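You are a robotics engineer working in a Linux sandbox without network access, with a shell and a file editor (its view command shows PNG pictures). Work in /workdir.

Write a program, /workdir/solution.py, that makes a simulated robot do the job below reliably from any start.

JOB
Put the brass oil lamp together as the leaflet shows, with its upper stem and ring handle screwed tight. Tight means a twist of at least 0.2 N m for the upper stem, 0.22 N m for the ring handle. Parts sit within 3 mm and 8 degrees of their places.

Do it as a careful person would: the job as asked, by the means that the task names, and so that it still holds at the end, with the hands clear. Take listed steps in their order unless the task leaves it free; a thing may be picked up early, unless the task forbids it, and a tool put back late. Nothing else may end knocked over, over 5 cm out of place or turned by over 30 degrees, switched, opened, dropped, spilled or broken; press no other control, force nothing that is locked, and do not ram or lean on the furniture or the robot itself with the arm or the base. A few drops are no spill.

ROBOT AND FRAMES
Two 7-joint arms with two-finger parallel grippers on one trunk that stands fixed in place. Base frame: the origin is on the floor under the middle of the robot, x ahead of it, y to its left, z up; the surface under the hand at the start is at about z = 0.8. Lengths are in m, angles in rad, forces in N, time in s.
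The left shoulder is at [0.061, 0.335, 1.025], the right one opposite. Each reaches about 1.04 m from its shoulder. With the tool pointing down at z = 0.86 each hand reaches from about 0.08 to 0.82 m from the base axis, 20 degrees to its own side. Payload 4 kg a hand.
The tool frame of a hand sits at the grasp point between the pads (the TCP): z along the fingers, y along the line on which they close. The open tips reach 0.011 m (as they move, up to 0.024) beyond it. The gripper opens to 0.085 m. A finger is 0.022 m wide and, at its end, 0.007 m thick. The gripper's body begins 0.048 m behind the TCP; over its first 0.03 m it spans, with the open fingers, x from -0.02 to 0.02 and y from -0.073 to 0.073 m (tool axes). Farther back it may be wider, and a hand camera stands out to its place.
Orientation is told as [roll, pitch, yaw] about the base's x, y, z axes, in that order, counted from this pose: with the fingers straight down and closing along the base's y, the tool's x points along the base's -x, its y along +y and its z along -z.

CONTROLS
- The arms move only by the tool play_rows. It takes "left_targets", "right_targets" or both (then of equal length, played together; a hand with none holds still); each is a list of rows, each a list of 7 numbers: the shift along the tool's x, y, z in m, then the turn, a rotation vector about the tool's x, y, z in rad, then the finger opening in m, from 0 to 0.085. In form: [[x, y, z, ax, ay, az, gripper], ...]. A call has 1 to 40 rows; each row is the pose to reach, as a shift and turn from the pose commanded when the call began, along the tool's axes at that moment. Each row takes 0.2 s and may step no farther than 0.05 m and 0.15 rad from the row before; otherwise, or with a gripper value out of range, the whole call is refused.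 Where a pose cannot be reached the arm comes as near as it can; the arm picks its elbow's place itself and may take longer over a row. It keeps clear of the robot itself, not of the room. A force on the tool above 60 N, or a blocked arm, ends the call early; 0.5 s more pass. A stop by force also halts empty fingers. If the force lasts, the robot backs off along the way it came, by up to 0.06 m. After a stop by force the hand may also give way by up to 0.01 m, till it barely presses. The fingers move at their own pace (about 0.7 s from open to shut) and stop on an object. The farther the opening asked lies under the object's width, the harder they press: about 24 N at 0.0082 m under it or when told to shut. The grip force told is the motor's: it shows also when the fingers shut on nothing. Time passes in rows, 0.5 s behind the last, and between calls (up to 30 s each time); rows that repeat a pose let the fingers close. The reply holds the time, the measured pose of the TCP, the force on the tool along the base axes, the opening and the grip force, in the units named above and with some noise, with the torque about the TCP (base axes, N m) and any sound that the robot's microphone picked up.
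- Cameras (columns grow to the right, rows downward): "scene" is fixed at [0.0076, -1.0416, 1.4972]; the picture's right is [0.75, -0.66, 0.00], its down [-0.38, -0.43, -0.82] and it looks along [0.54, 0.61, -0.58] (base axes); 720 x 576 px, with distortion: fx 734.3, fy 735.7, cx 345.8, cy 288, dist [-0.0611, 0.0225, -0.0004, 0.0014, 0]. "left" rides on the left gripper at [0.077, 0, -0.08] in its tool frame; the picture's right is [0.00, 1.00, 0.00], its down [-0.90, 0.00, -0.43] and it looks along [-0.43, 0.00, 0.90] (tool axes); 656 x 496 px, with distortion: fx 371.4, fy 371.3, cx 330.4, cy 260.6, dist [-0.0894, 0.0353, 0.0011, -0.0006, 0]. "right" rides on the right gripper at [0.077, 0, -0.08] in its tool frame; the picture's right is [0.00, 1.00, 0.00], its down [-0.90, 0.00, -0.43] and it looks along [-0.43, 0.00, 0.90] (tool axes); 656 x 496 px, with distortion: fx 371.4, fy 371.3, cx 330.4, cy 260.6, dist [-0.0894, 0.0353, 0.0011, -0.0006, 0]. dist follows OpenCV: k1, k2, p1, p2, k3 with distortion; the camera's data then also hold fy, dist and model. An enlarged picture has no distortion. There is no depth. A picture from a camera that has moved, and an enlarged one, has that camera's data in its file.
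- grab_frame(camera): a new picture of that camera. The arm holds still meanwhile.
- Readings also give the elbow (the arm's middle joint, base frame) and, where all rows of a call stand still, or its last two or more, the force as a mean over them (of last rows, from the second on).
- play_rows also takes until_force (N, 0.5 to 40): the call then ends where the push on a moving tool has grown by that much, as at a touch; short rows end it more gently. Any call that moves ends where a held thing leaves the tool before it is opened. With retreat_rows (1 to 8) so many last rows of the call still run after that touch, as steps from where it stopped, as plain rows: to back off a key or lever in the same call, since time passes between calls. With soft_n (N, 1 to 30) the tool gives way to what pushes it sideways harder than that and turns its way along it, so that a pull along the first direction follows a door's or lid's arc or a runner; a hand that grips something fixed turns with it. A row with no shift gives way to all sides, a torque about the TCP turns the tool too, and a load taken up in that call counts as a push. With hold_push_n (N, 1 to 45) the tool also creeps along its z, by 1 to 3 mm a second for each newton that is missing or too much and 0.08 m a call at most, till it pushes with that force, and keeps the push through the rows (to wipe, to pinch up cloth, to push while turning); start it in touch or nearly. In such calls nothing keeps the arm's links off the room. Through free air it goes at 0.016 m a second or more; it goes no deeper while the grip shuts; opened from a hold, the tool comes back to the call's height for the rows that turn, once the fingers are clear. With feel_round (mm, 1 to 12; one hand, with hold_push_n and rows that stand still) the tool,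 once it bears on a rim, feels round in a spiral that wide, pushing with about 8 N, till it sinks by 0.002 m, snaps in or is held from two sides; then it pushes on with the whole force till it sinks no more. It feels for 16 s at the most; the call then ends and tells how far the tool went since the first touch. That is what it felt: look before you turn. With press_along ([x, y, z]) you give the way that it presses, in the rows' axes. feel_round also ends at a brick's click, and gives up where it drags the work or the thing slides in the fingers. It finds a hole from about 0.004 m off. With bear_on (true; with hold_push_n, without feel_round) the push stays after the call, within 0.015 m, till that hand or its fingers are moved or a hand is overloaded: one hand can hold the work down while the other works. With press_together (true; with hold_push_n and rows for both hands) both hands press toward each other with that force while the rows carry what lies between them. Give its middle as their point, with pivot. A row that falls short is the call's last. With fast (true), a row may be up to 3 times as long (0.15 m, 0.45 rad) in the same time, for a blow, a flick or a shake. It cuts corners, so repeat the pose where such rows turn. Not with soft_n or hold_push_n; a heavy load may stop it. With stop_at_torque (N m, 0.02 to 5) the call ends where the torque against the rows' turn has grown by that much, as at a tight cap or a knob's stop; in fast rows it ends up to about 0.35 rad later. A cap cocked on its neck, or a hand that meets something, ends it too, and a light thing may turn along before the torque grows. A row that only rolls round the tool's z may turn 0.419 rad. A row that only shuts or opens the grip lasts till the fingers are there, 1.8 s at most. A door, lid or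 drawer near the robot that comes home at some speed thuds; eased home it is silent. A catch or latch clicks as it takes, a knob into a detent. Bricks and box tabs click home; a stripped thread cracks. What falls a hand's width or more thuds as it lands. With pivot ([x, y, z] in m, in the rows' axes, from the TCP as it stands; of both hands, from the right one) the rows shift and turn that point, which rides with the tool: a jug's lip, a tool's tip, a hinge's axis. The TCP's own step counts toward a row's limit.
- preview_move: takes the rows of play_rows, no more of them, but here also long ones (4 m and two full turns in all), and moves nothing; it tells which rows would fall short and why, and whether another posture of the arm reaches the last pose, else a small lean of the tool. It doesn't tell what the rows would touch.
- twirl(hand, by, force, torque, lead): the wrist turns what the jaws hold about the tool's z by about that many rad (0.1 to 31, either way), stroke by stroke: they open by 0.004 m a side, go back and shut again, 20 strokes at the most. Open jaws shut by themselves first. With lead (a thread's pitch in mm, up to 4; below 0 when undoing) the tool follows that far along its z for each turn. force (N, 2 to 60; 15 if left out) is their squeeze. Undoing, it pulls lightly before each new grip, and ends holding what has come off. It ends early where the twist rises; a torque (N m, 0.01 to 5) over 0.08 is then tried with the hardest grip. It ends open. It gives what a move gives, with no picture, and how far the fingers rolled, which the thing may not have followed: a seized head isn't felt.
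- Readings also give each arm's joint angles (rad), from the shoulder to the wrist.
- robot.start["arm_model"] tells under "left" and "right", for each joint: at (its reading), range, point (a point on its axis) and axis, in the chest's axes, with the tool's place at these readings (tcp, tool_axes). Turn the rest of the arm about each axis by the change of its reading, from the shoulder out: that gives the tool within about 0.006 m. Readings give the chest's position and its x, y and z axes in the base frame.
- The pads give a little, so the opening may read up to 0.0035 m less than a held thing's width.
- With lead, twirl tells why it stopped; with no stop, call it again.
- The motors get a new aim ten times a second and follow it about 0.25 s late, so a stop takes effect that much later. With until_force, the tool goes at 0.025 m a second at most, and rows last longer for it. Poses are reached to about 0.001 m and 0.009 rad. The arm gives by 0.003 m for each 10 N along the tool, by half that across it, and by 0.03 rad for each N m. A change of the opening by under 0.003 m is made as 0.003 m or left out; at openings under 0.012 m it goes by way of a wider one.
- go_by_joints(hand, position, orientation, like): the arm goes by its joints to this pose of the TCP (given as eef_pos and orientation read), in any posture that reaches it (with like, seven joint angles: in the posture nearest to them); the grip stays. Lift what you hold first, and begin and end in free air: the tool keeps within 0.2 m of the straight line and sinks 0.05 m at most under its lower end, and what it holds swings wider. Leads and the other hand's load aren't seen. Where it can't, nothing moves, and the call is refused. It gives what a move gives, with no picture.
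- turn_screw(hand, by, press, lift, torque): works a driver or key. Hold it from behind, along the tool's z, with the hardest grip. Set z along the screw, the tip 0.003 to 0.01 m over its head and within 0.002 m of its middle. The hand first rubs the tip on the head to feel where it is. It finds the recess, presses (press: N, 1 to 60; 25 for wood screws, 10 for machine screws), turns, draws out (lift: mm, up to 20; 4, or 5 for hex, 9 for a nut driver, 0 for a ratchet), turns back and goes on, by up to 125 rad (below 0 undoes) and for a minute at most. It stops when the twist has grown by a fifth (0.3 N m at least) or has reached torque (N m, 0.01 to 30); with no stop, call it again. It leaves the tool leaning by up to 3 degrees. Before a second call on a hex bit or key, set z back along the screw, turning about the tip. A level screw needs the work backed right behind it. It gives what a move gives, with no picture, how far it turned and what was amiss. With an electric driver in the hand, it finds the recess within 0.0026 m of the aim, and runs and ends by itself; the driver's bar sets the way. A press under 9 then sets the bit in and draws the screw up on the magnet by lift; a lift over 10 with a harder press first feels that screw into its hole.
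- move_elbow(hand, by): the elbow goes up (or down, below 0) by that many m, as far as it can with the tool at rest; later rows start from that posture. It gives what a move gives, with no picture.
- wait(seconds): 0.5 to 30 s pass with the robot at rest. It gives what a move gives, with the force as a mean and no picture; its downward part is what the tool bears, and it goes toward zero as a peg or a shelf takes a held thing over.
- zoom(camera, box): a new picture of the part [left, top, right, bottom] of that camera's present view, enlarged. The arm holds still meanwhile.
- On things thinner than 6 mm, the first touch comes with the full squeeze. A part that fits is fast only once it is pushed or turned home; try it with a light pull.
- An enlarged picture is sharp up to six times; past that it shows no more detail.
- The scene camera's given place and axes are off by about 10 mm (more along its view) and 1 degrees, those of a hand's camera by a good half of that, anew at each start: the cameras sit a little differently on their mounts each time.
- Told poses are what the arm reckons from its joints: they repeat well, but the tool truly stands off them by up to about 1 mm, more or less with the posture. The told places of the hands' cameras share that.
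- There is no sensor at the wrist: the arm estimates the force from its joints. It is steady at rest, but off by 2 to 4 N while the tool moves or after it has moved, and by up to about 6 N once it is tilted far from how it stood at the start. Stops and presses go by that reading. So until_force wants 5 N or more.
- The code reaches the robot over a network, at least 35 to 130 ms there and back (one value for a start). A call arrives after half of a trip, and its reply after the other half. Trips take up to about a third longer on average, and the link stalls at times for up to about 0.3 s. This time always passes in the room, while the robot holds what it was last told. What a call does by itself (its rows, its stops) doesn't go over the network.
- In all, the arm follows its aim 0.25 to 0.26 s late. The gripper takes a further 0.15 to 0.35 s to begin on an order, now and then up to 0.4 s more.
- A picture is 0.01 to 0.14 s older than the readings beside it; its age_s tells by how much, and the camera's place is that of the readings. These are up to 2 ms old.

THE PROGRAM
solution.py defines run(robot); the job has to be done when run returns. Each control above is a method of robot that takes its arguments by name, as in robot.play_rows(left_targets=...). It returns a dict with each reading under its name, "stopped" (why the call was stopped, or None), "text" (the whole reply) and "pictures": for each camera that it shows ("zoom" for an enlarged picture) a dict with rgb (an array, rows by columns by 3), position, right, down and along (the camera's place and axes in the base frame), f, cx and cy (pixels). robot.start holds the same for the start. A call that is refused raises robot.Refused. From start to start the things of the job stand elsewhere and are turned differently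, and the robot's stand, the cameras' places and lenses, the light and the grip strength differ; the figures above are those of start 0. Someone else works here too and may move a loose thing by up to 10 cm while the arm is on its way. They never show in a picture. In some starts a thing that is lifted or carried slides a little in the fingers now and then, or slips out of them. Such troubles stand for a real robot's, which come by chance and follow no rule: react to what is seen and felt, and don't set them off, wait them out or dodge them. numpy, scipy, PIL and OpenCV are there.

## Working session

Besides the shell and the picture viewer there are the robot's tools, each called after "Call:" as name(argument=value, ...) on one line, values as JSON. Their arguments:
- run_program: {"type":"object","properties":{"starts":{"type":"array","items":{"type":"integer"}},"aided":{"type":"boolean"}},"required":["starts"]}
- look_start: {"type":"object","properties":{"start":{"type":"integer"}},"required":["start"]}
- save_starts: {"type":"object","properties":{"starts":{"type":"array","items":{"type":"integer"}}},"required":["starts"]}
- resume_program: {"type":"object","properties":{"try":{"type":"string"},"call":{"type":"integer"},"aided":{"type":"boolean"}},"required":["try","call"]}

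Start 0 reads:
time: 0.0
left_eef_pos: [0.4349, 0.1496, 1.0737]
left_orientation: [0.0, 0.0, 0.0]
left_force: [0.0, 0.0, 0.0]
left_moment: [0.0, 0.0, 0.0]
left_finger_gap: 0.0851
left_finger_force: 0.0
left_joint angles: [0.145, 0.281, -0.407, 1.463, 0.112, 1.421, 2.587]
left_elbow: [0.1739, 0.319, 1.43]
right_eef_pos: [0.4559, -0.2961, 1.0758]
right_orientation: [0.0, 0.0, -0.002]
right_force: [0.0, 0.0, 0.0]
right_moment: [0.0, 0.0, 0.0]
right_finger_gap: 0.0851
right_finger_force: 0.0
right_joint angles: [-0.775, 0.574, -1.463, 1.497, 0.572, 1.573, 2.475]
right_elbow: [0.2121, -0.4939, 1.3809]
chest position: [0.0001, -0.0001, 1.0249]
chest axes: [[1.0, -0.0004, 0.0], [0.0004, 1.0, 0.0], [0.0, 0.0, 1.0]]
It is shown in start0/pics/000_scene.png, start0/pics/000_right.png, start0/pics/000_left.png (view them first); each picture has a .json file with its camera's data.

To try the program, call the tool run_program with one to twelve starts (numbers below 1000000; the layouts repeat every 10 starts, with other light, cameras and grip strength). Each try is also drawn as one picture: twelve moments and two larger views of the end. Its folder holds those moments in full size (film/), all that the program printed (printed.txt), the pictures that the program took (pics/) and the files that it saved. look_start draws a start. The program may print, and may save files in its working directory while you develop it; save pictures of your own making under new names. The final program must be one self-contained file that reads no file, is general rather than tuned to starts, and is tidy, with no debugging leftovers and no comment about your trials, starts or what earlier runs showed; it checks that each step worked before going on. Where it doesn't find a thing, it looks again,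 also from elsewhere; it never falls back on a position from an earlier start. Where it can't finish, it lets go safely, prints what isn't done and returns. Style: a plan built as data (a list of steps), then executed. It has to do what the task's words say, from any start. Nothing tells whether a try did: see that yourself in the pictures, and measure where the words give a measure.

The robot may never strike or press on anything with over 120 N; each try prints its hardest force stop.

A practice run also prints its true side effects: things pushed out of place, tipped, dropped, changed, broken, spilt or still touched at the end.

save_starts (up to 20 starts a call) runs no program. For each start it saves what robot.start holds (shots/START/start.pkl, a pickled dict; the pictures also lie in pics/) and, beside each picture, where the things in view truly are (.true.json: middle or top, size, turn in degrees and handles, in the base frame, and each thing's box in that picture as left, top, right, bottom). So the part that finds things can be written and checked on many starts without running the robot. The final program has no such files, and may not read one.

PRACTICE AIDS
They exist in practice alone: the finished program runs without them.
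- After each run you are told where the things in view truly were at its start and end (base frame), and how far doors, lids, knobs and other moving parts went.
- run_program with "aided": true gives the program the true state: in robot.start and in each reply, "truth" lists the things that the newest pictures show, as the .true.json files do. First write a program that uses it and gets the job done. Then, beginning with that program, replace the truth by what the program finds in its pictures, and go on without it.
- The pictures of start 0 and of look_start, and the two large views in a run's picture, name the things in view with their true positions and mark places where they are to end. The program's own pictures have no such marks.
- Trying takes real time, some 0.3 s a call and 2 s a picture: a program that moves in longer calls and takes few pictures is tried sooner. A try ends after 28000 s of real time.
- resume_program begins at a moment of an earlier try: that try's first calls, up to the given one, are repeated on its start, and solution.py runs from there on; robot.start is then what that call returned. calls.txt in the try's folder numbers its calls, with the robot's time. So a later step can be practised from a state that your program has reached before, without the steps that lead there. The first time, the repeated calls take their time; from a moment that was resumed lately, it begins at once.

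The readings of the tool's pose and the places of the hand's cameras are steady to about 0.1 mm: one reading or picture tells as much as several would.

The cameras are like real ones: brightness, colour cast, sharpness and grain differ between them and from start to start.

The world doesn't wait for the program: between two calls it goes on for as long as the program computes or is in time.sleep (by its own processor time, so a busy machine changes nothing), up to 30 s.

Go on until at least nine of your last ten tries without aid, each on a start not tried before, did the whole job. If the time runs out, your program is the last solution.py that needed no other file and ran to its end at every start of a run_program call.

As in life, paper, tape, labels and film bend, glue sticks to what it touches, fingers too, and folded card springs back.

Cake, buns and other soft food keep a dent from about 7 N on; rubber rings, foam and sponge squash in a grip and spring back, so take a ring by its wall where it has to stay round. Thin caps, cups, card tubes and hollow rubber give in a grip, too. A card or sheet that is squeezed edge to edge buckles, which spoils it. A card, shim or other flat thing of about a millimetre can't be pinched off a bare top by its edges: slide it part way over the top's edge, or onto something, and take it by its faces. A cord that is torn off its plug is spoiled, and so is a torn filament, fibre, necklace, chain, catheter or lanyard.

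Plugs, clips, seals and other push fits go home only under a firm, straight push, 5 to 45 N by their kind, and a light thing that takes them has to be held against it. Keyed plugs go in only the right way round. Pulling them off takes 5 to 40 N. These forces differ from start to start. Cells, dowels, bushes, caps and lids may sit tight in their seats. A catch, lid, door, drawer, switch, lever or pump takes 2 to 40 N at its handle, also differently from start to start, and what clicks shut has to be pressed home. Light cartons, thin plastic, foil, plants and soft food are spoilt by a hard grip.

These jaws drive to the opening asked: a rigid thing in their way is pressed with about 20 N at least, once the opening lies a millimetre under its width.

```bash
cd /workdir; ls -laR . | head -50; nproc; free -g; python3 -c "import sys, numpy, scipy, cv2, PIL; print(sys.version, numpy.__version__, scipy.__version__, cv2.__version__)"
```

```text
.:
total 16
drwxr-xr-x  4 agent agent 4096 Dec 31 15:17 .
drwxr-xr-x 22 root  root  4096 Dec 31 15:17 ..
drwxr-xr-x  2 agent agent 4096 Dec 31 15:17 pics
drwxr-xr-x  3 agent agent 4096 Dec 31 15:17 start0

./pics:
total 8
drwxr-xr-x 2 agent agent 4096 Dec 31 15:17 .
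drwxr-xr-x 4 agent agent 4096 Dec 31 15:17 ..

./start0:
total 12
drwxr-xr-x 3 agent agent 4096 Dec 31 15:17 .
drwxr-xr-x 4 agent agent 4096 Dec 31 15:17 ..
drwxr-xr-x 2 agent agent 4096 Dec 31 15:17 pics

./start0/pics:
total 1564
drwxr-xr-x 2 agent agent   4096 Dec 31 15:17 .
drwxr-xr-x 3 agent agent   4096 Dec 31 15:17 ..
-rw-r--r-- 1 agent agent    273 Jan  1  1970 000_left.json
-rw-r--r-- 1 agent agent 494219 Jan  1  1970 000_left.png
-rw-r--r-- 1 agent agent    270 Jan  1  1970 000_right.json
-rw-r--r-- 1 agent agent 403514 Jan  1  1970 000_right.png
-rw-r--r-- 1 agent agent    276 Jan  1  1970 000_scene.json
-rw-r--r-- 1 agent agent 679237 Jan  1  1970 000_scene.png
2
               total        used        free      shared  buff/cache   available
Mem:               3           0           3           0           0           3
Swap:              0           0           0
3.13.15 (main, Aug  5 2026, 12:25:43) [GCC 15.3.0] 2.3.5 1.16.1 4.12.0
```

View /workdir/start0/pics/000_scene.png

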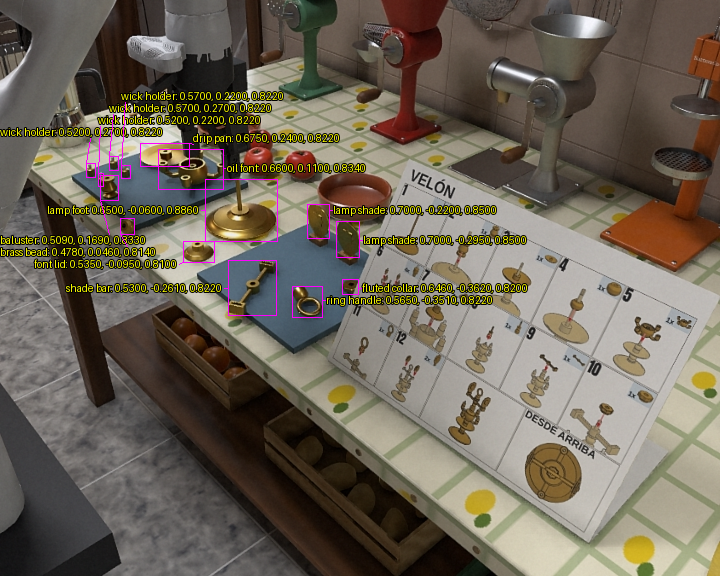

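View /workdir/start0/pics/000_right.png

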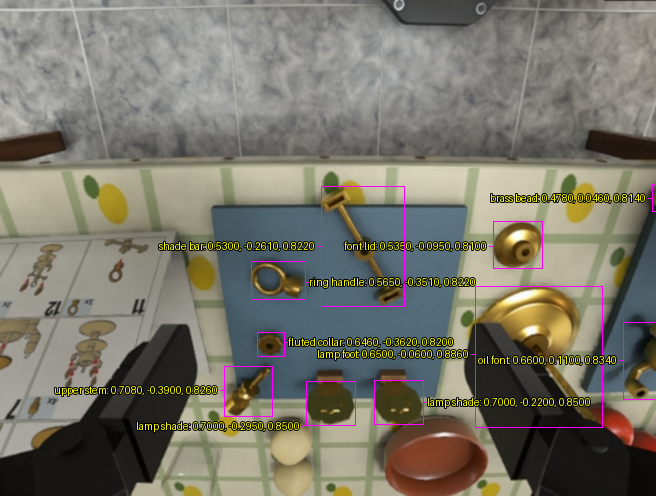

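View /workdir/start0/pics/000_left.png

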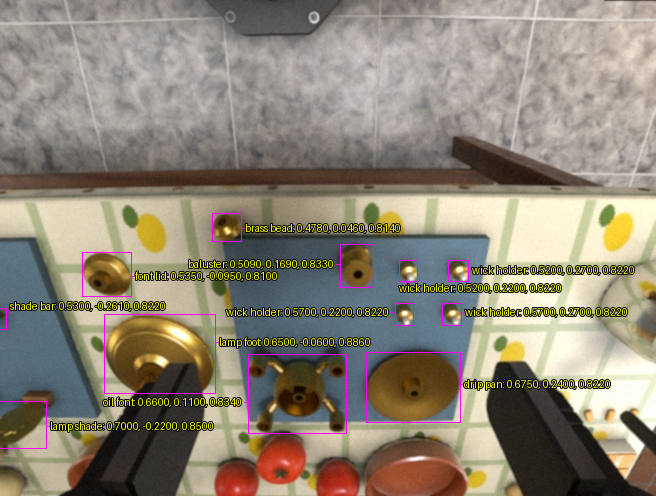

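Call:
save_starts(starts=[0,1,2,3,4,5,6,7,8,9])

```text
shots/0: start.pkl, pics/000_scene.true.json, pics/000_right.true.json, pics/000_left.true.json
shots/1: start.pkl, pics/000_scene.true.json, pics/000_right.true.json, pics/000_left.true.json
shots/2: start.pkl, pics/000_scene.true.json, pics/000_right.true.json, pics/000_left.true.json
shots/3: start.pkl, pics/000_scene.true.json, pics/000_right.true.json, pics/000_left.true.json
shots/4: start.pkl, pics/000_scene.true.json, pics/000_right.true.json, pics/000_left.true.json
shots/5: start.pkl, pics/000_scene.true.json, pics/000_right.true.json, pics/000_left.true.json
shots/6: start.pkl, pics/000_scene.true.json, pics/000_right.true.json, pics/000_left.true.json
shots/7: start.pkl, pics/000_scene.true.json, pics/000_right.true.json, pics/000_left.true.json
shots/8: start.pkl, pics/000_scene.true.json, pics/000_right.true.json, pics/000_left.true.json
shots/9: start.pkl, pics/000_scene.true.json, pics/000_right.true.json, pics/000_left.true.json
```

```bash
cd /workdir; cat start0/pics/*.json; echo; cat > solution.py <<'EOF'
import numpy as np
from PIL import Image
def run(robot):
    print({k:(v if k not in('pictures',) else list(v)) for k,v in robot.start.items()})
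    boxes=[(330,160,720,560),(370,170,490,290),(440,200,560,320),(510,230,630,350),(590,270,710,390),(350,240,470,360),(430,290,550,410),(500,320,620,440),(550,350,670,470),(330,290,450,410),(410,350,530,470),(490,400,630,540)]
    for i,b in enumerate(boxes):
        r=robot.zoom(camera="scene",box=list(b))
        p=r['pictures']['zoom']
        print(p['rgb'].shape,{k:v for k,v in p.items() if k!='rgb'})
    print(r['text'])
EOF
```

```text
{"position": [0.3565, 0.1489, 1.1547], "right": [0.0014, 1.0, 0.001], "down": [0.9022, -0.0017, 0.4314], "along": [0.4314, 0.0003, -0.9022], "f": 371.4, "cx": 330.4, "cy": 260.6, "fy": 371.3, "dist": [-0.0894, 0.0353, 0.0011, -0.0006, 0], "model": "radial", "age_s": 0.044}{"position": [0.3798, -0.2955, 1.1572], "right": [0.0024, 1.0, 0.0012], "down": [0.902, -0.0027, 0.4318], "along": [0.4318, 0.0, -0.902], "f": 371.4, "cx": 330.4, "cy": 260.6, "fy": 371.3, "dist": [-0.0894, 0.0353, 0.0011, -0.0006, 0], "model": "radial", "age_s": 0.043}{"position": [0.0076, -1.0416, 1.4972], "right": [0.7513, -0.66, 0.0], "down": [-0.3816, -0.4344, -0.8159], "along": [0.5384, 0.6129, -0.5783], "f": 734.3, "cx": 345.8, "cy": 288.0, "fy": 735.7, "dist": [-0.0611, 0.0225, -0.0004, 0.0014, 0], "model": "radial", "age_s": 0.056}
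```

Call:
run_program(starts=[0], aided=true)

```text
start 0: the program ran to its end; ended at 2 s after 12 calls; force stops 0; side effects: none; picture: runs/002_start0/film.png
truly, at the start (base frame, m): lamp foot middle [0.65, -0.06, 0.886], turned -90.0 degrees; baluster middle [0.509, 0.169, 0.833], turned -5.0 degrees; drip pan middle [0.675, 0.24, 0.822], turned -90.0 degrees; brass bead middle [0.478, 0.046, 0.814], turned -65.0 degrees; oil font middle [0.66, 0.11, 0.834], turned -45.0 degrees; wick holder middle [0.52, 0.27, 0.822], turned -90.0 degrees; wick holder middle [0.52, 0.22, 0.822], turned -90.0 degrees; wick holder middle [0.57, 0.27, 0.822], turned -90.0 degrees; wick holder middle [0.57, 0.22, 0.822], turned -90.0 degrees; font lid middle [0.535, -0.095, 0.81], turned -62.0 degrees; shade bar middle [0.53, -0.261, 0.822], turned 30.0 degrees; fluted collar middle [0.646, -0.362, 0.82], turned 92.0 degrees; lamp shade middle [0.7, -0.22, 0.85], turned 0.0 degrees; lamp shade middle [0.7, -0.295, 0.85], turned 0.0 degrees; upper stem middle [0.708, -0.39, 0.826], turned 56.0 degrees; ring handle middle [0.565, -0.351, 0.822], turned -12.0 degrees
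truly, at the end (base frame, m): lamp foot middle [0.65, -0.06, 0.886], turned -90.0 degrees; baluster middle [0.509, 0.169, 0.833], turned -5.0 degrees; drip pan middle [0.675, 0.24, 0.822], turned -90.0 degrees; brass bead middle [0.478, 0.046, 0.814], turned -65.0 degrees; oil font middle [0.66, 0.11, 0.834], turned -45.0 degrees; wick holder middle [0.52, 0.27, 0.822], turned -90.0 degrees; wick holder middle [0.52, 0.22, 0.822], turned -90.0 degrees; wick holder middle [0.57, 0.27, 0.822], turned -90.0 degrees; wick holder middle [0.57, 0.22, 0.822], turned -90.0 degrees; font lid middle [0.535, -0.095, 0.81], turned -62.0 degrees; shade bar middle [0.53, -0.261, 0.822], turned 30.0 degrees; fluted collar middle [0.646, -0.362, 0.82], turned 92.0 degrees; lamp shade middle [0.7, -0.22, 0.85], turned 0.0 degrees; lamp shade middle [0.7, -0.295, 0.85], turned 0.0 degrees; upper stem middle [0.708, -0.39, 0.826], turned 56.0 degrees; ring handle middle [0.565, -0.351, 0.822], turned -12.0 degrees
rray([ 0.7513, -0.66  ,  0.    ]), 'down': array([-0.3816, -0.4344, -0.8159]), 'along': array([ 0.5384,  0.6129, -0.5783]), 'f': 3529.3, 'cx': -383.7, 'cy': 424.1, 'age_s': 0.034}
(579, 720, 3) {'position': array([ 0.0076, -1.0416,  1.4972]), 'right': array([ 0.7513, -0.66  ,  0.    ]), 'down': array([-0.3816, -0.4344, -0.8159]), 'along': array([ 0.5384,  0.6129, -0.5783]), 'f': 3519.3, 'cx': -720.7, 'cy': 279.1, 'age_s': 0.04}
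(579, 720, 3) {'position': array([ 0.0076, -1.0416,  1.4972]), 'right': array([ 0.7513, -0.66  ,  0.    ]), 'down': array([-0.3816, -0.4344, -0.8159]), 'along': array([ 0.5384,  0.6129, -0.5783]), 'f': 3499.5, 'cx': -1104.2, 'cy': 86.2, 'age_s': 0.046}
(579, 720, 3) {'position': array([ 0.0076, -1.0416,  1.4972]), 'right': array([ 0.7513, -0.66  ,  0.    ]), 'down': array([-0.3816, -0.4344, -0.8159]), 'along': array([ 0.5384,  0.6129, -0.5783]), 'f': 3541.8, 'cx': 49.8, 'cy': 231.1, 'age_s': 0.052}
(579, 720, 3) {'position': array([ 0.0076, -1.0416,  1.4972]), 'right': array([ 0.7513, -0.66  ,  0.    ]), 'down': array([-0.3816, -0.4344, -0.8159]), 'along': array([ 0.5384,  0.6129, -0.5783]), 'f': 3524.3, 'cx': -334.7, 'cy': -9.5, 'age_s': 0.048}
(579, 720, 3) {'position': array([ 0.0076, -1.0416,  1.4972]), 'right': array([ 0.7513, -0.66  ,  0.    ]), 'down': array([-0.3816, -0.4344, -0.8159]), 'along': array([ 0.5384,  0.6129, -0.5783]), 'f': 3504.4, 'cx': -669.0, 'cy': -153.0, 'age_s': 0.054}
(579, 720, 3) {'position': array([ 0.0076, -1.0416,  1.4972]), 'right': array([ 0.7513, -0.66  ,  0.    ]), 'down': array([-0.3816, -0.4344, -0.8159]), 'along': array([ 0.5384,  0.6129, -0.5783]), 'f': 3482.4, 'cx': -904.8, 'cy': -295.1, 'age_s': 0.05}
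(579, 720, 3) {'position': array([ 0.0076, -1.0416,  1.4972]), 'right': array([ 0.7513, -0.66  ,  0.    ]), 'down': array([-0.3816, -0.4344, -0.8159]), 'along': array([ 0.5384,  0.6129, -0.5783]), 'f': 3536.8, 'cx': 146.7, 'cy': -9.6, 'age_s': 0.033}
(579, 720, 3) {'position': array([ 0.0076, -1.0416,  1.4972]), 'right': array([ 0.7513, -0.66  ,  0.    ]), 'down': array([-0.3816, -0.4344, -0.8159]), 'along': array([ 0.5384,  0.6129, -0.5783]), 'f': 3511.8, 'cx': -236.8, 'cy': -296.3, 'age_s': 0.039}
(579, 720, 3) {'position': array([ 0.0076, -1.0416,  1.4972]), 'right': array([ 0.7513, -0.66  ,  0.    ]), 'down': array([-0.3816, -0.4344, -0.8159]), 'along': array([ 0.5384,  0.6129, -0.5783]), 'f': 2968.8, 'cx': -514.7, 'cy': -453.6, 'age_s': 0.035}
4.04 times; it has an f, cx and cy of its own
```

```bash
cd /workdir; ls -R runs | head -80; head -c 9000 runs/002_start0/printed.txt; cat runs/002_start0/calls.txt
```

```text
runs:
002_start0

runs/002_start0:
calls.txt
film
film.png
pics
printed.txt
solution.py

runs/002_start0/film:
00_0s.png
01_0s.png
02_0s.png
03_0s.png
04_0s.png
05_0s.png
06_2s.png
07_2s.png
08_2s.png
09_2s.png
10_2s.png
11_2s.png

runs/002_start0/pics:
000_left.json
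000_left.png
000_right.json
000_right.png
000_scene.json
000_scene.png
001_zoom.json
001_zoom.png
002_zoom.json
002_zoom.png
003_zoom.json
003_zoom.png
004_zoom.json
004_zoom.png
005_zoom.json
005_zoom.png
006_zoom.json
006_zoom.png
007_zoom.json
007_zoom.png
008_zoom.json
008_zoom.png
009_zoom.json
009_zoom.png
010_zoom.json
010_zoom.png
011_zoom.json
011_zoom.png
012_zoom.json
012_zoom.png
{'stopped': None, 'text': 'time: 0.0\nleft_eef_pos: [0.4349, 0.1496, 1.0737]\nleft_orientation: [0.0, 0.0, 0.0]\nleft_force: [0.0, 0.0, 0.0]\nleft_moment: [0.0, 0.0, 0.0]\nleft_finger_gap: 0.0851\nleft_finger_force: 0.0\nleft_joint angles: [0.145, 0.281, -0.407, 1.463, 0.112, 1.421, 2.587]\nleft_elbow: [0.1739, 0.319, 1.43]\nright_eef_pos: [0.4559, -0.2961, 1.0758]\nright_orientation: [0.0, 0.0, -0.002]\nright_force: [0.0, 0.0, 0.0]\nright_moment: [0.0, 0.0, 0.0]\nright_finger_gap: 0.0851\nright_finger_force: 0.0\nright_joint angles: [-0.775, 0.574, -1.463, 1.497, 0.572, 1.573, 2.475]\nright_elbow: [0.2121, -0.4939, 1.3809]\nchest position: [0.0001, -0.0001, 1.0249]\nchest axes: [[1.0, -0.0004, 0.0], [0.0004, 1.0, 0.0], [0.0, 0.0, 1.0]]', 'time': 0.0, 'left_eef_pos': [0.4349, 0.1496, 1.0737], 'left_orientation': [0.0, 0.0, 0.0], 'left_force': [0.0, 0.0, 0.0], 'left_moment': [0.0, 0.0, 0.0], 'left_finger_gap': 0.0851, 'left_finger_force': 0.0, 'left_joint angles': [0.145, 0.281, -0.407, 1.463, 0.112, 1.421, 2.587], 'left_elbow': [0.1739, 0.319, 1.43], 'right_eef_pos': [0.4559, -0.2961, 1.0758], 'right_orientation': [0.0, 0.0, -0.002], 'right_force': [0.0, 0.0, 0.0], 'right_moment': [0.0, 0.0, 0.0], 'right_finger_gap': 0.0851, 'right_finger_force': 0.0, 'right_joint angles': [-0.775, 0.574, -1.463, 1.497, 0.572, 1.573, 2.475], 'right_elbow': [0.2121, -0.4939, 1.3809], 'chest position':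 [0.0001, -0.0001, 1.0249], 'chest axes': [[1.0, -0.0004, 0.0], [0.0004, 1.0, 0.0], [0.0, 0.0, 1.0]], 'truth': [{'name': 'lamp foot', 'centre': [0.65, -0.06, 0.886], 'size': [0.13, 0.13, 0.172], 'yaw': -90.0, 'tilt': 0, 'foot_top_z': [0.8, 0.972]}, {'name': 'baluster', 'centre': [0.509, 0.169, 0.833], 'size': [0.033, 0.033, 0.038], 'yaw': -5.0, 'tilt': 0, 'foot_top_z': [0.814, 0.852]}, {'name': 'drip pan', 'centre': [0.675, 0.24, 0.822], 'size': [0.11, 0.11, 0.016], 'yaw': -90.0, 'tilt': 0, 'foot_top_z': [0.814, 0.83]}, {'name': 'brass bead', 'centre': [0.478, 0.046, 0.814], 'size': [0.028, 0.026, 0.018], 'yaw': -65.0, 'tilt': 56, 'foot_top_z': [0.795, 0.832]}, {'name': 'oil font', 'centre': [0.66, 0.11, 0.834], 'size': [0.134, 0.134, 0.04], 'yaw': -45.0, 'tilt': 0, 'foot_top_z': [0.814, 0.854]}, {'name': 'wick holder', 'centre': [0.52, 0.27, 0.822], 'size': [0.016, 0.016, 0.036], 'yaw': -90.0, 'tilt': 0, 'foot_top_z': [0.804, 0.84]}, {'name': 'wick holder', 'centre': [0.52, 0.22, 0.822], 'size': [0.016, 0.016, 0.036], 'yaw': -90.0, 'tilt': 0, 'foot_top_z': [0.804, 0.84]}, {'name': 'wick holder', 'centre': [0.57, 0.27, 0.822], 'size': [0.016, 0.016, 0.036], 'yaw': -90.0, 'tilt': 0, 'foot_top_z': [0.804, 0.84]}, {'name': 'wick holder', 'centre': [0.57, 0.22, 0.822], 'size': [0.016, 0.016, 0.036], 'yaw': -90.0, 'tilt': 0, 'foot_top_z': [0.804, 0.84]}, {'name': 'font lid', 'centre': [0.535, -0.095, 0.81], 'size': [0.054, 0.054, 0.02], 'yaw': -62.0, 'tilt': 0, 'foot_top_z': [0.8, 0.82]}, {'name': 'shade bar', 'centre': [0.53, -0.261, 0.822], 'size': [0.127, 0.025, 0.016], 'yaw': 30.0, 'tilt': 0, 'foot_top_z': [0.814, 0.83]}, {'name': 'fluted collar', 'centre': [0.646, -0.362, 0.82], 'size': [0.028, 0.028, 0.012], 'yaw': 92.0, 'tilt': 0, 'foot_top_z': [0.814, 0.826]}, {'name':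 'lamp shade', 'centre': [0.7, -0.22, 0.85], 'size': [0.004, 0.054, 0.073], 'yaw': 0.0, 'tilt': 0, 'foot_top_z': [0.814, 0.887]}, {'name': 'lamp shade', 'centre': [0.7, -0.295, 0.85], 'size': [0.004, 0.054, 0.073], 'yaw': 0.0, 'tilt': 0, 'foot_top_z': [0.814, 0.887]}, {'name': 'upper stem', 'centre': [0.708, -0.39, 0.826], 'size': [0.027, 0.027, 0.076], 'yaw': 56.0, 'tilt': 92, 'foot_top_z': [0.806, 0.846]}, {'name': 'ring handle', 'centre': [0.565, -0.351, 0.822], 'size': [0.041, 0.023, 0.055], 'yaw': -12.0, 'tilt': 101, 'foot_top_z': [0.805, 0.839]}], 'pictures': ['scene', 'right', 'left'], 'arm_model': {'left': {'at': [0.14521, 0.28117, -0.40719, 1.46276, 0.11135, 1.42017, 2.58728], 'range': [[-3.05433, 3.05433], [-2.19911, 2.19911], [-3.05433, 3.05433], [0.03491, 2.53073], [-3.05433, 3.05433], [-2.04204, 2.04204], [-3.05433, 3.05433]], 'point': [[0.06, 0.33, -0.1284], [0.0608, 0.3353, 0.0], [0.1194, 0.3332, 0.2021], [0.174, 0.3193, 0.4049], [0.3459, 0.2053, 0.3744], [0.4348, 0.15, 0.3586], [0.4348, 0.1498, 0.1911]], 'axis': [[0.0, 0.0, -1.0], [0.1447, 0.9895, 0.0], [0.2745, -0.0401, 0.9608], [0.5093, 0.8535, -0.1099], [0.8405, -0.5208, -0.1497], [0.5267, 0.8501, -0.0001], [0.0002, -0.0002, -1.0]], 'slides': [False, False, False, False, False, False, False], 'tcp': [0.4348, 0.1498, 0.0491], 'tool_axes': [[-1.0, 0.0004, -0.0002], [0.0004, 1.0, -0.0002], [0.0002, -0.0002, -1.0]]}, 'right': {'at': [-0.77562, 0.57491, -1.46224, 1.49837, 0.5716, 1.57237, 2.47558], 'range': [[-3.05433, 3.05433], [-2.19911, 2.19911], [-3.05433, 3.05433], [0.03491, 2.53073], [-3.05433, 3.05433], [-2.04204, 2.04204], [-3.05433, 3.05433]], 'point': [[0.06, -0.33, -0.1284], [0.0562, -0.3338, 0.0], [0.1335, -0.4185, 0.1766], [0.2118, -0.4944, 0.3566], [0.3726, -0.3616, 0.3604], [0.4558, -0.2961,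 0.3606], [0.4558, -0.296, 0.1932]], 'axis': [[0.0, 0.0, 1.0], [0.7002, 0.714, 0.0], [-0.3883, 0.3808, -0.8392], [-0.5198, 0.6615, 0.5406], [-0.7871, -0.6169, -0.002], [-0.6169, 0.7871, -0.0005], [-0.0007, 0.0001, 1.0]], 'slides': [False, False, False, False, False, False, False], 'tcp': [0.4559, -0.296, 0.0511], 'tool_axes': [[-1.0, 0.0012, -0.0007], [0.0012, 1.0, -0.0001], [0.0007, -0.0001, -1.0]]}}}
(579, 720, 3) {'position': array([ 0.0076, -1.0416,  1.4972]), 'right': array([ 0.7513, -0.66  ,  0.    ]), 'down': array([-0.3816, -0.4344, -0.8159]), 'along': array([ 0.5384,  0.6129, -0.5783]), 'f': 1044.2, 'cx': 175.6, 'cy': 184.2, 'age_s': 0.042}
(579, 720, 3) {'position': array([ 0.0076, -1.0416,  1.4972]), 'right': array([ 0.7513, -0.66  ,  0.    ]), 'down': array([-0.3816, -0.4344, -0.8159]), 'along': array([ 0.5384,  0.6129, -0.5783]), 'f': 3534.3, 'cx': -46.1, 'cy': 568.6, 'age_s': 0.028}
(579, 720, 3) {'position': array([ 0.0076, -1.0416,  1.4972]), 'right': array([ 0.7513, -0.66  ,  0.    ]), 'down': array([-0.3816, -0.4344, -0.8159]), 'along': array([ 0.5384,  0.6129, -0.5783]), 'f': 3529.3, 'cx': -383.7, 'cy': 424.1, 'age_s': 0.034}
(579, 720, 3) {'position': array([ 0.0076, -1.0416,  1.4972]), 'right': array([ 0.7513, -0.66  ,  0.    ]), 'down': array([-0.3816, -0.4344, -0.8159]), 'along': array([ 0.5384,  0.6129, -0.5783]), 'f': 3519.3, 'cx': -720.7, 'cy': 279.1, 'age_s': 0.04}
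(579, 720, 3) {'position': array([ 0.0076, -1.0416,  1.4972]), 'right': array([ 0.7513, -0.66  ,  0.    ]), 'down': array([-0.3816, -0.4344, -0.8159]), 'along': array([ 0.5384,  0.6129, -0.5783]), 'f': 3499.5, 'cx': -1104.2, 'cy': 86.2, 'age_s': 0.046}
(579, 720, 3) {'position': array([ 0.0076, -1.0416,  1.4972]), 'right': array([ 0.7513, -0.66  ,  0.    ]), 'down': array([-0.3816, -0.4344, -0.8159]), 'along': array([ 0.5384,  0.6129, -0.5783]), 'f': 3541.8, 'cx': 49.8, 'cy': 231.1, 'age_s': 0.052}
(579, 720, 3) {'position': array([ 0.0076, -1.0416,  1.4972]), 'right': array([ 0.7513, -0.66  ,  0.    ]), 'down': array([-0.3816, -0.4344, -0.8159]), 'along': array([ 0.5384,  0.6129, -0.5783]), 'f': 3524.3, 'cx': -334.7, 'cy': -9.5, 'age_s': 0.048}
(579, 720, 3) {'position': array([ 0.0076, -1.0416,  1.4972]), 'right': array([ 0.7513, -0.66  ,  0.    ]), 'down': array([-0.3816, -0.4344, -0.8159]), 'along': array([ 0.5384,  0.6129, -0.5783]), 'f': 3504.4, 'cx': -669.0, 'cy': -153.0, 'age_s': 0.054}
(579, 720, 3) {'position': array([ 0.0076, -1.0416,  1.4972]), 'right': array([ 0.7513, -0.66  ,  0.    ]), 'down': array([-0.3816, -0.4344, -0.8159]), 'along': array([ 0.5384,  0.6129, -0.5783]), 'f': 3482.4, 'cx': -904.8, 'cy': -295.1, 'age_s': 0.05}
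(579, 720, 3) {'position': array([ 0.0076, -1.0416,  1.4972]), 'right': array([ 0.7513, -0.66  ,  0.    ]), 'down': array([-0.3816, -0.4344, -0.8159]), 'along': array([ 0.5384,  0.6129, -0.5783]), 'f': 3536.8, 'cx': 146.7, 'cy': -9.6, 'age_s': 0.033}
(579, 720, 3) {'position': array([ 0.0076, -1.0416,  1.4972]), 'right': array([ 0.7513, -0.66  ,  0.    ]), 'down': array([-0.3816, -0.4344, -0.8159]), 'along': array([ 0.5384,  0.6129, -0.5783]), 'f': 3511.8, 'cx': -236.8, 'cy': -296.3, 'age_s': 0.039}
(579, 720, 3) {'position': array([ 0.0076, -1.0416,  1.4972]), 'right': array([ 0.7513, -0.66  ,  0.    ]), 'down': array([-0.3816, -0.4344, -0.8159]), 'along': array([ 0.5384,  0.6129, -0.5783]), 'f': 2968.8, 'cx': -514.7, 'cy': -453.6, 'age_s': 0.035}
4.04 times; it has an f, cx and cy of its own
1 0.1 s zoom
2 0.2 s zoom
3 0.4 s zoom
4 0.5 s zoom
5 0.7 s zoom
6 0.8 s zoom
7 0.9 s zoom
8 1.1 s zoom
9 1.2 s zoom
10 1.4 s zoom
11 1.5 s zoom
12 1.6 s zoom
```

View /workdir/runs/002_start0/film.png

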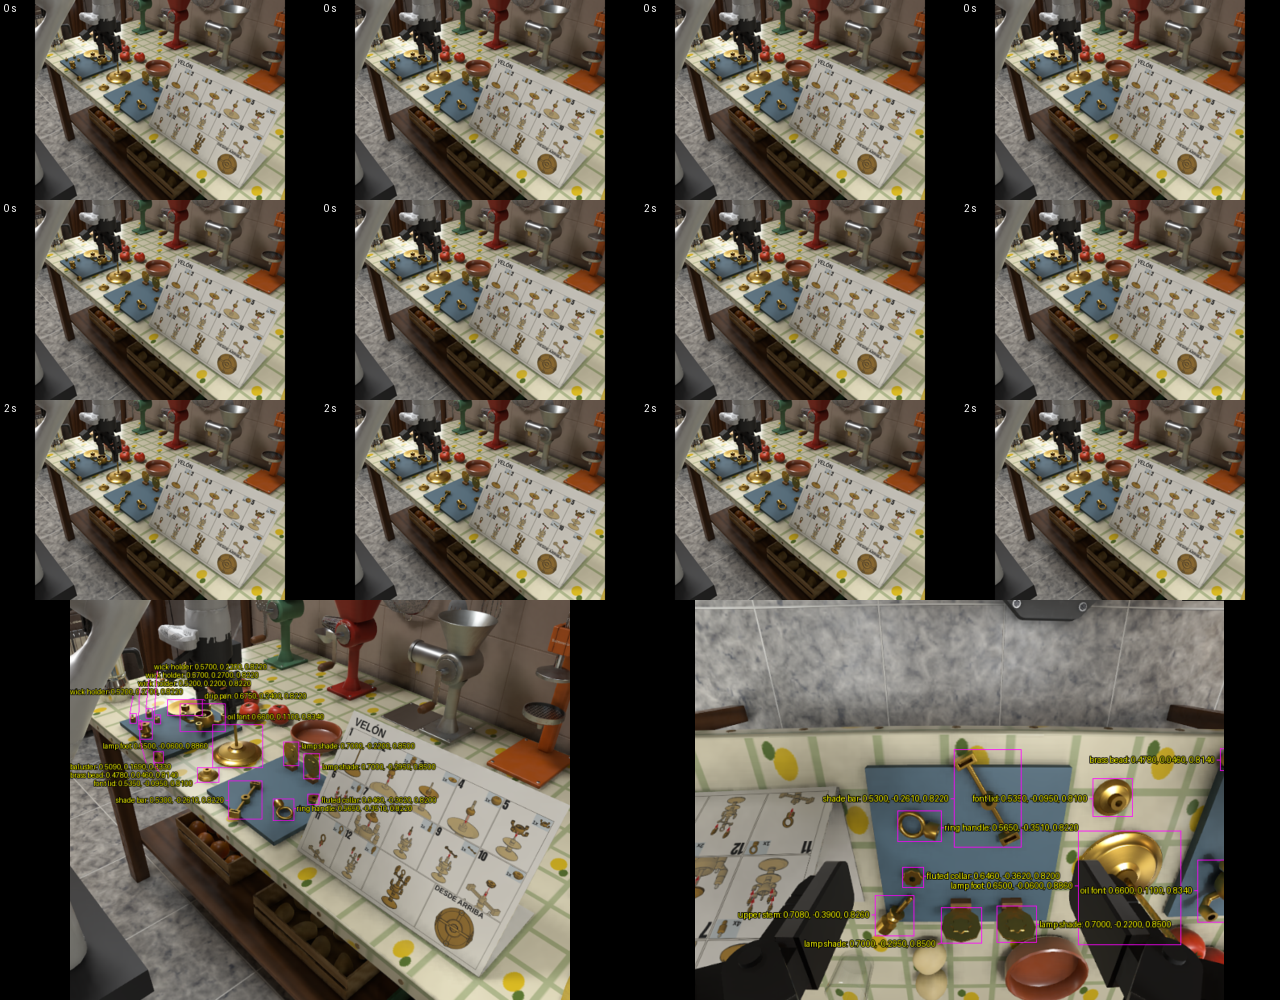

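View /workdir/runs/002_start0/pics/001_zoom.png

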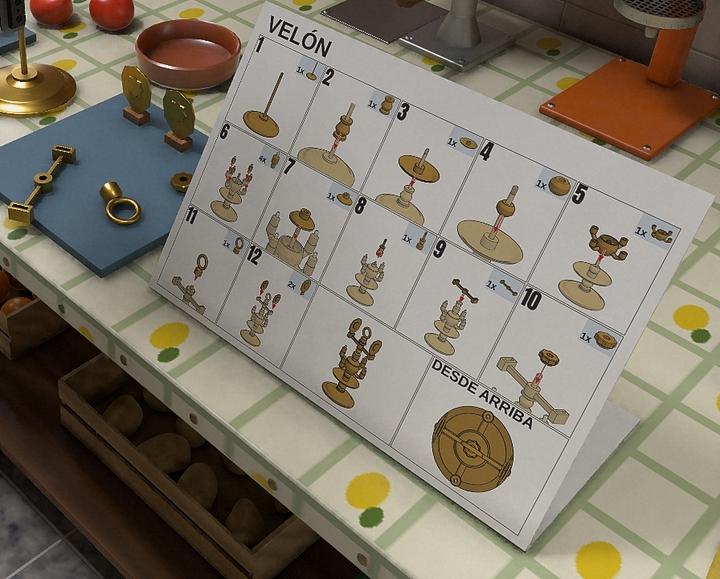

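```bash
cd /workdir; mkdir -p tmp; cat > mont.py <<'EOF'
import sys
from PIL import Image
def mont(files,out,cols,scale=1.0):
    ims=[Image.open(f).convert('RGB') if isinstance(f,str) else Image.fromarray(f) for f in files]
    w=max(i.width for i in ims);h=max(i.height for i in ims)
    w=int(w*scale);h=int(h*scale)
    rows=(len(ims)+cols-1)//cols
    M=Image.new('RGB',(w*cols,h*rows))
    for k,i in enumerate(ims):
        if scale!=1: i=i.resize((int(i.width*scale),int(i.height*scale)),Image.LANCZOS)
        M.paste(i,((k%cols)*w,(k//cols)*h))
    M.save(out)
if __name__=='__main__':
    mont(sys.argv[4:],sys.argv[1],int(sys.argv[2]),float(sys.argv[3]))
EOF
P=runs/002_start0/pics; python3 mont.py tmp/a.png 2 1 $P/00[2-5]_zoom.png;  python3 mont.py tmp/b.png 2 1 $P/00[6-9]_zoom.png; python3 mont.py tmp/c.png 2 1 $P/01[0-2]_zoom.png
```

```text
(no output)
```

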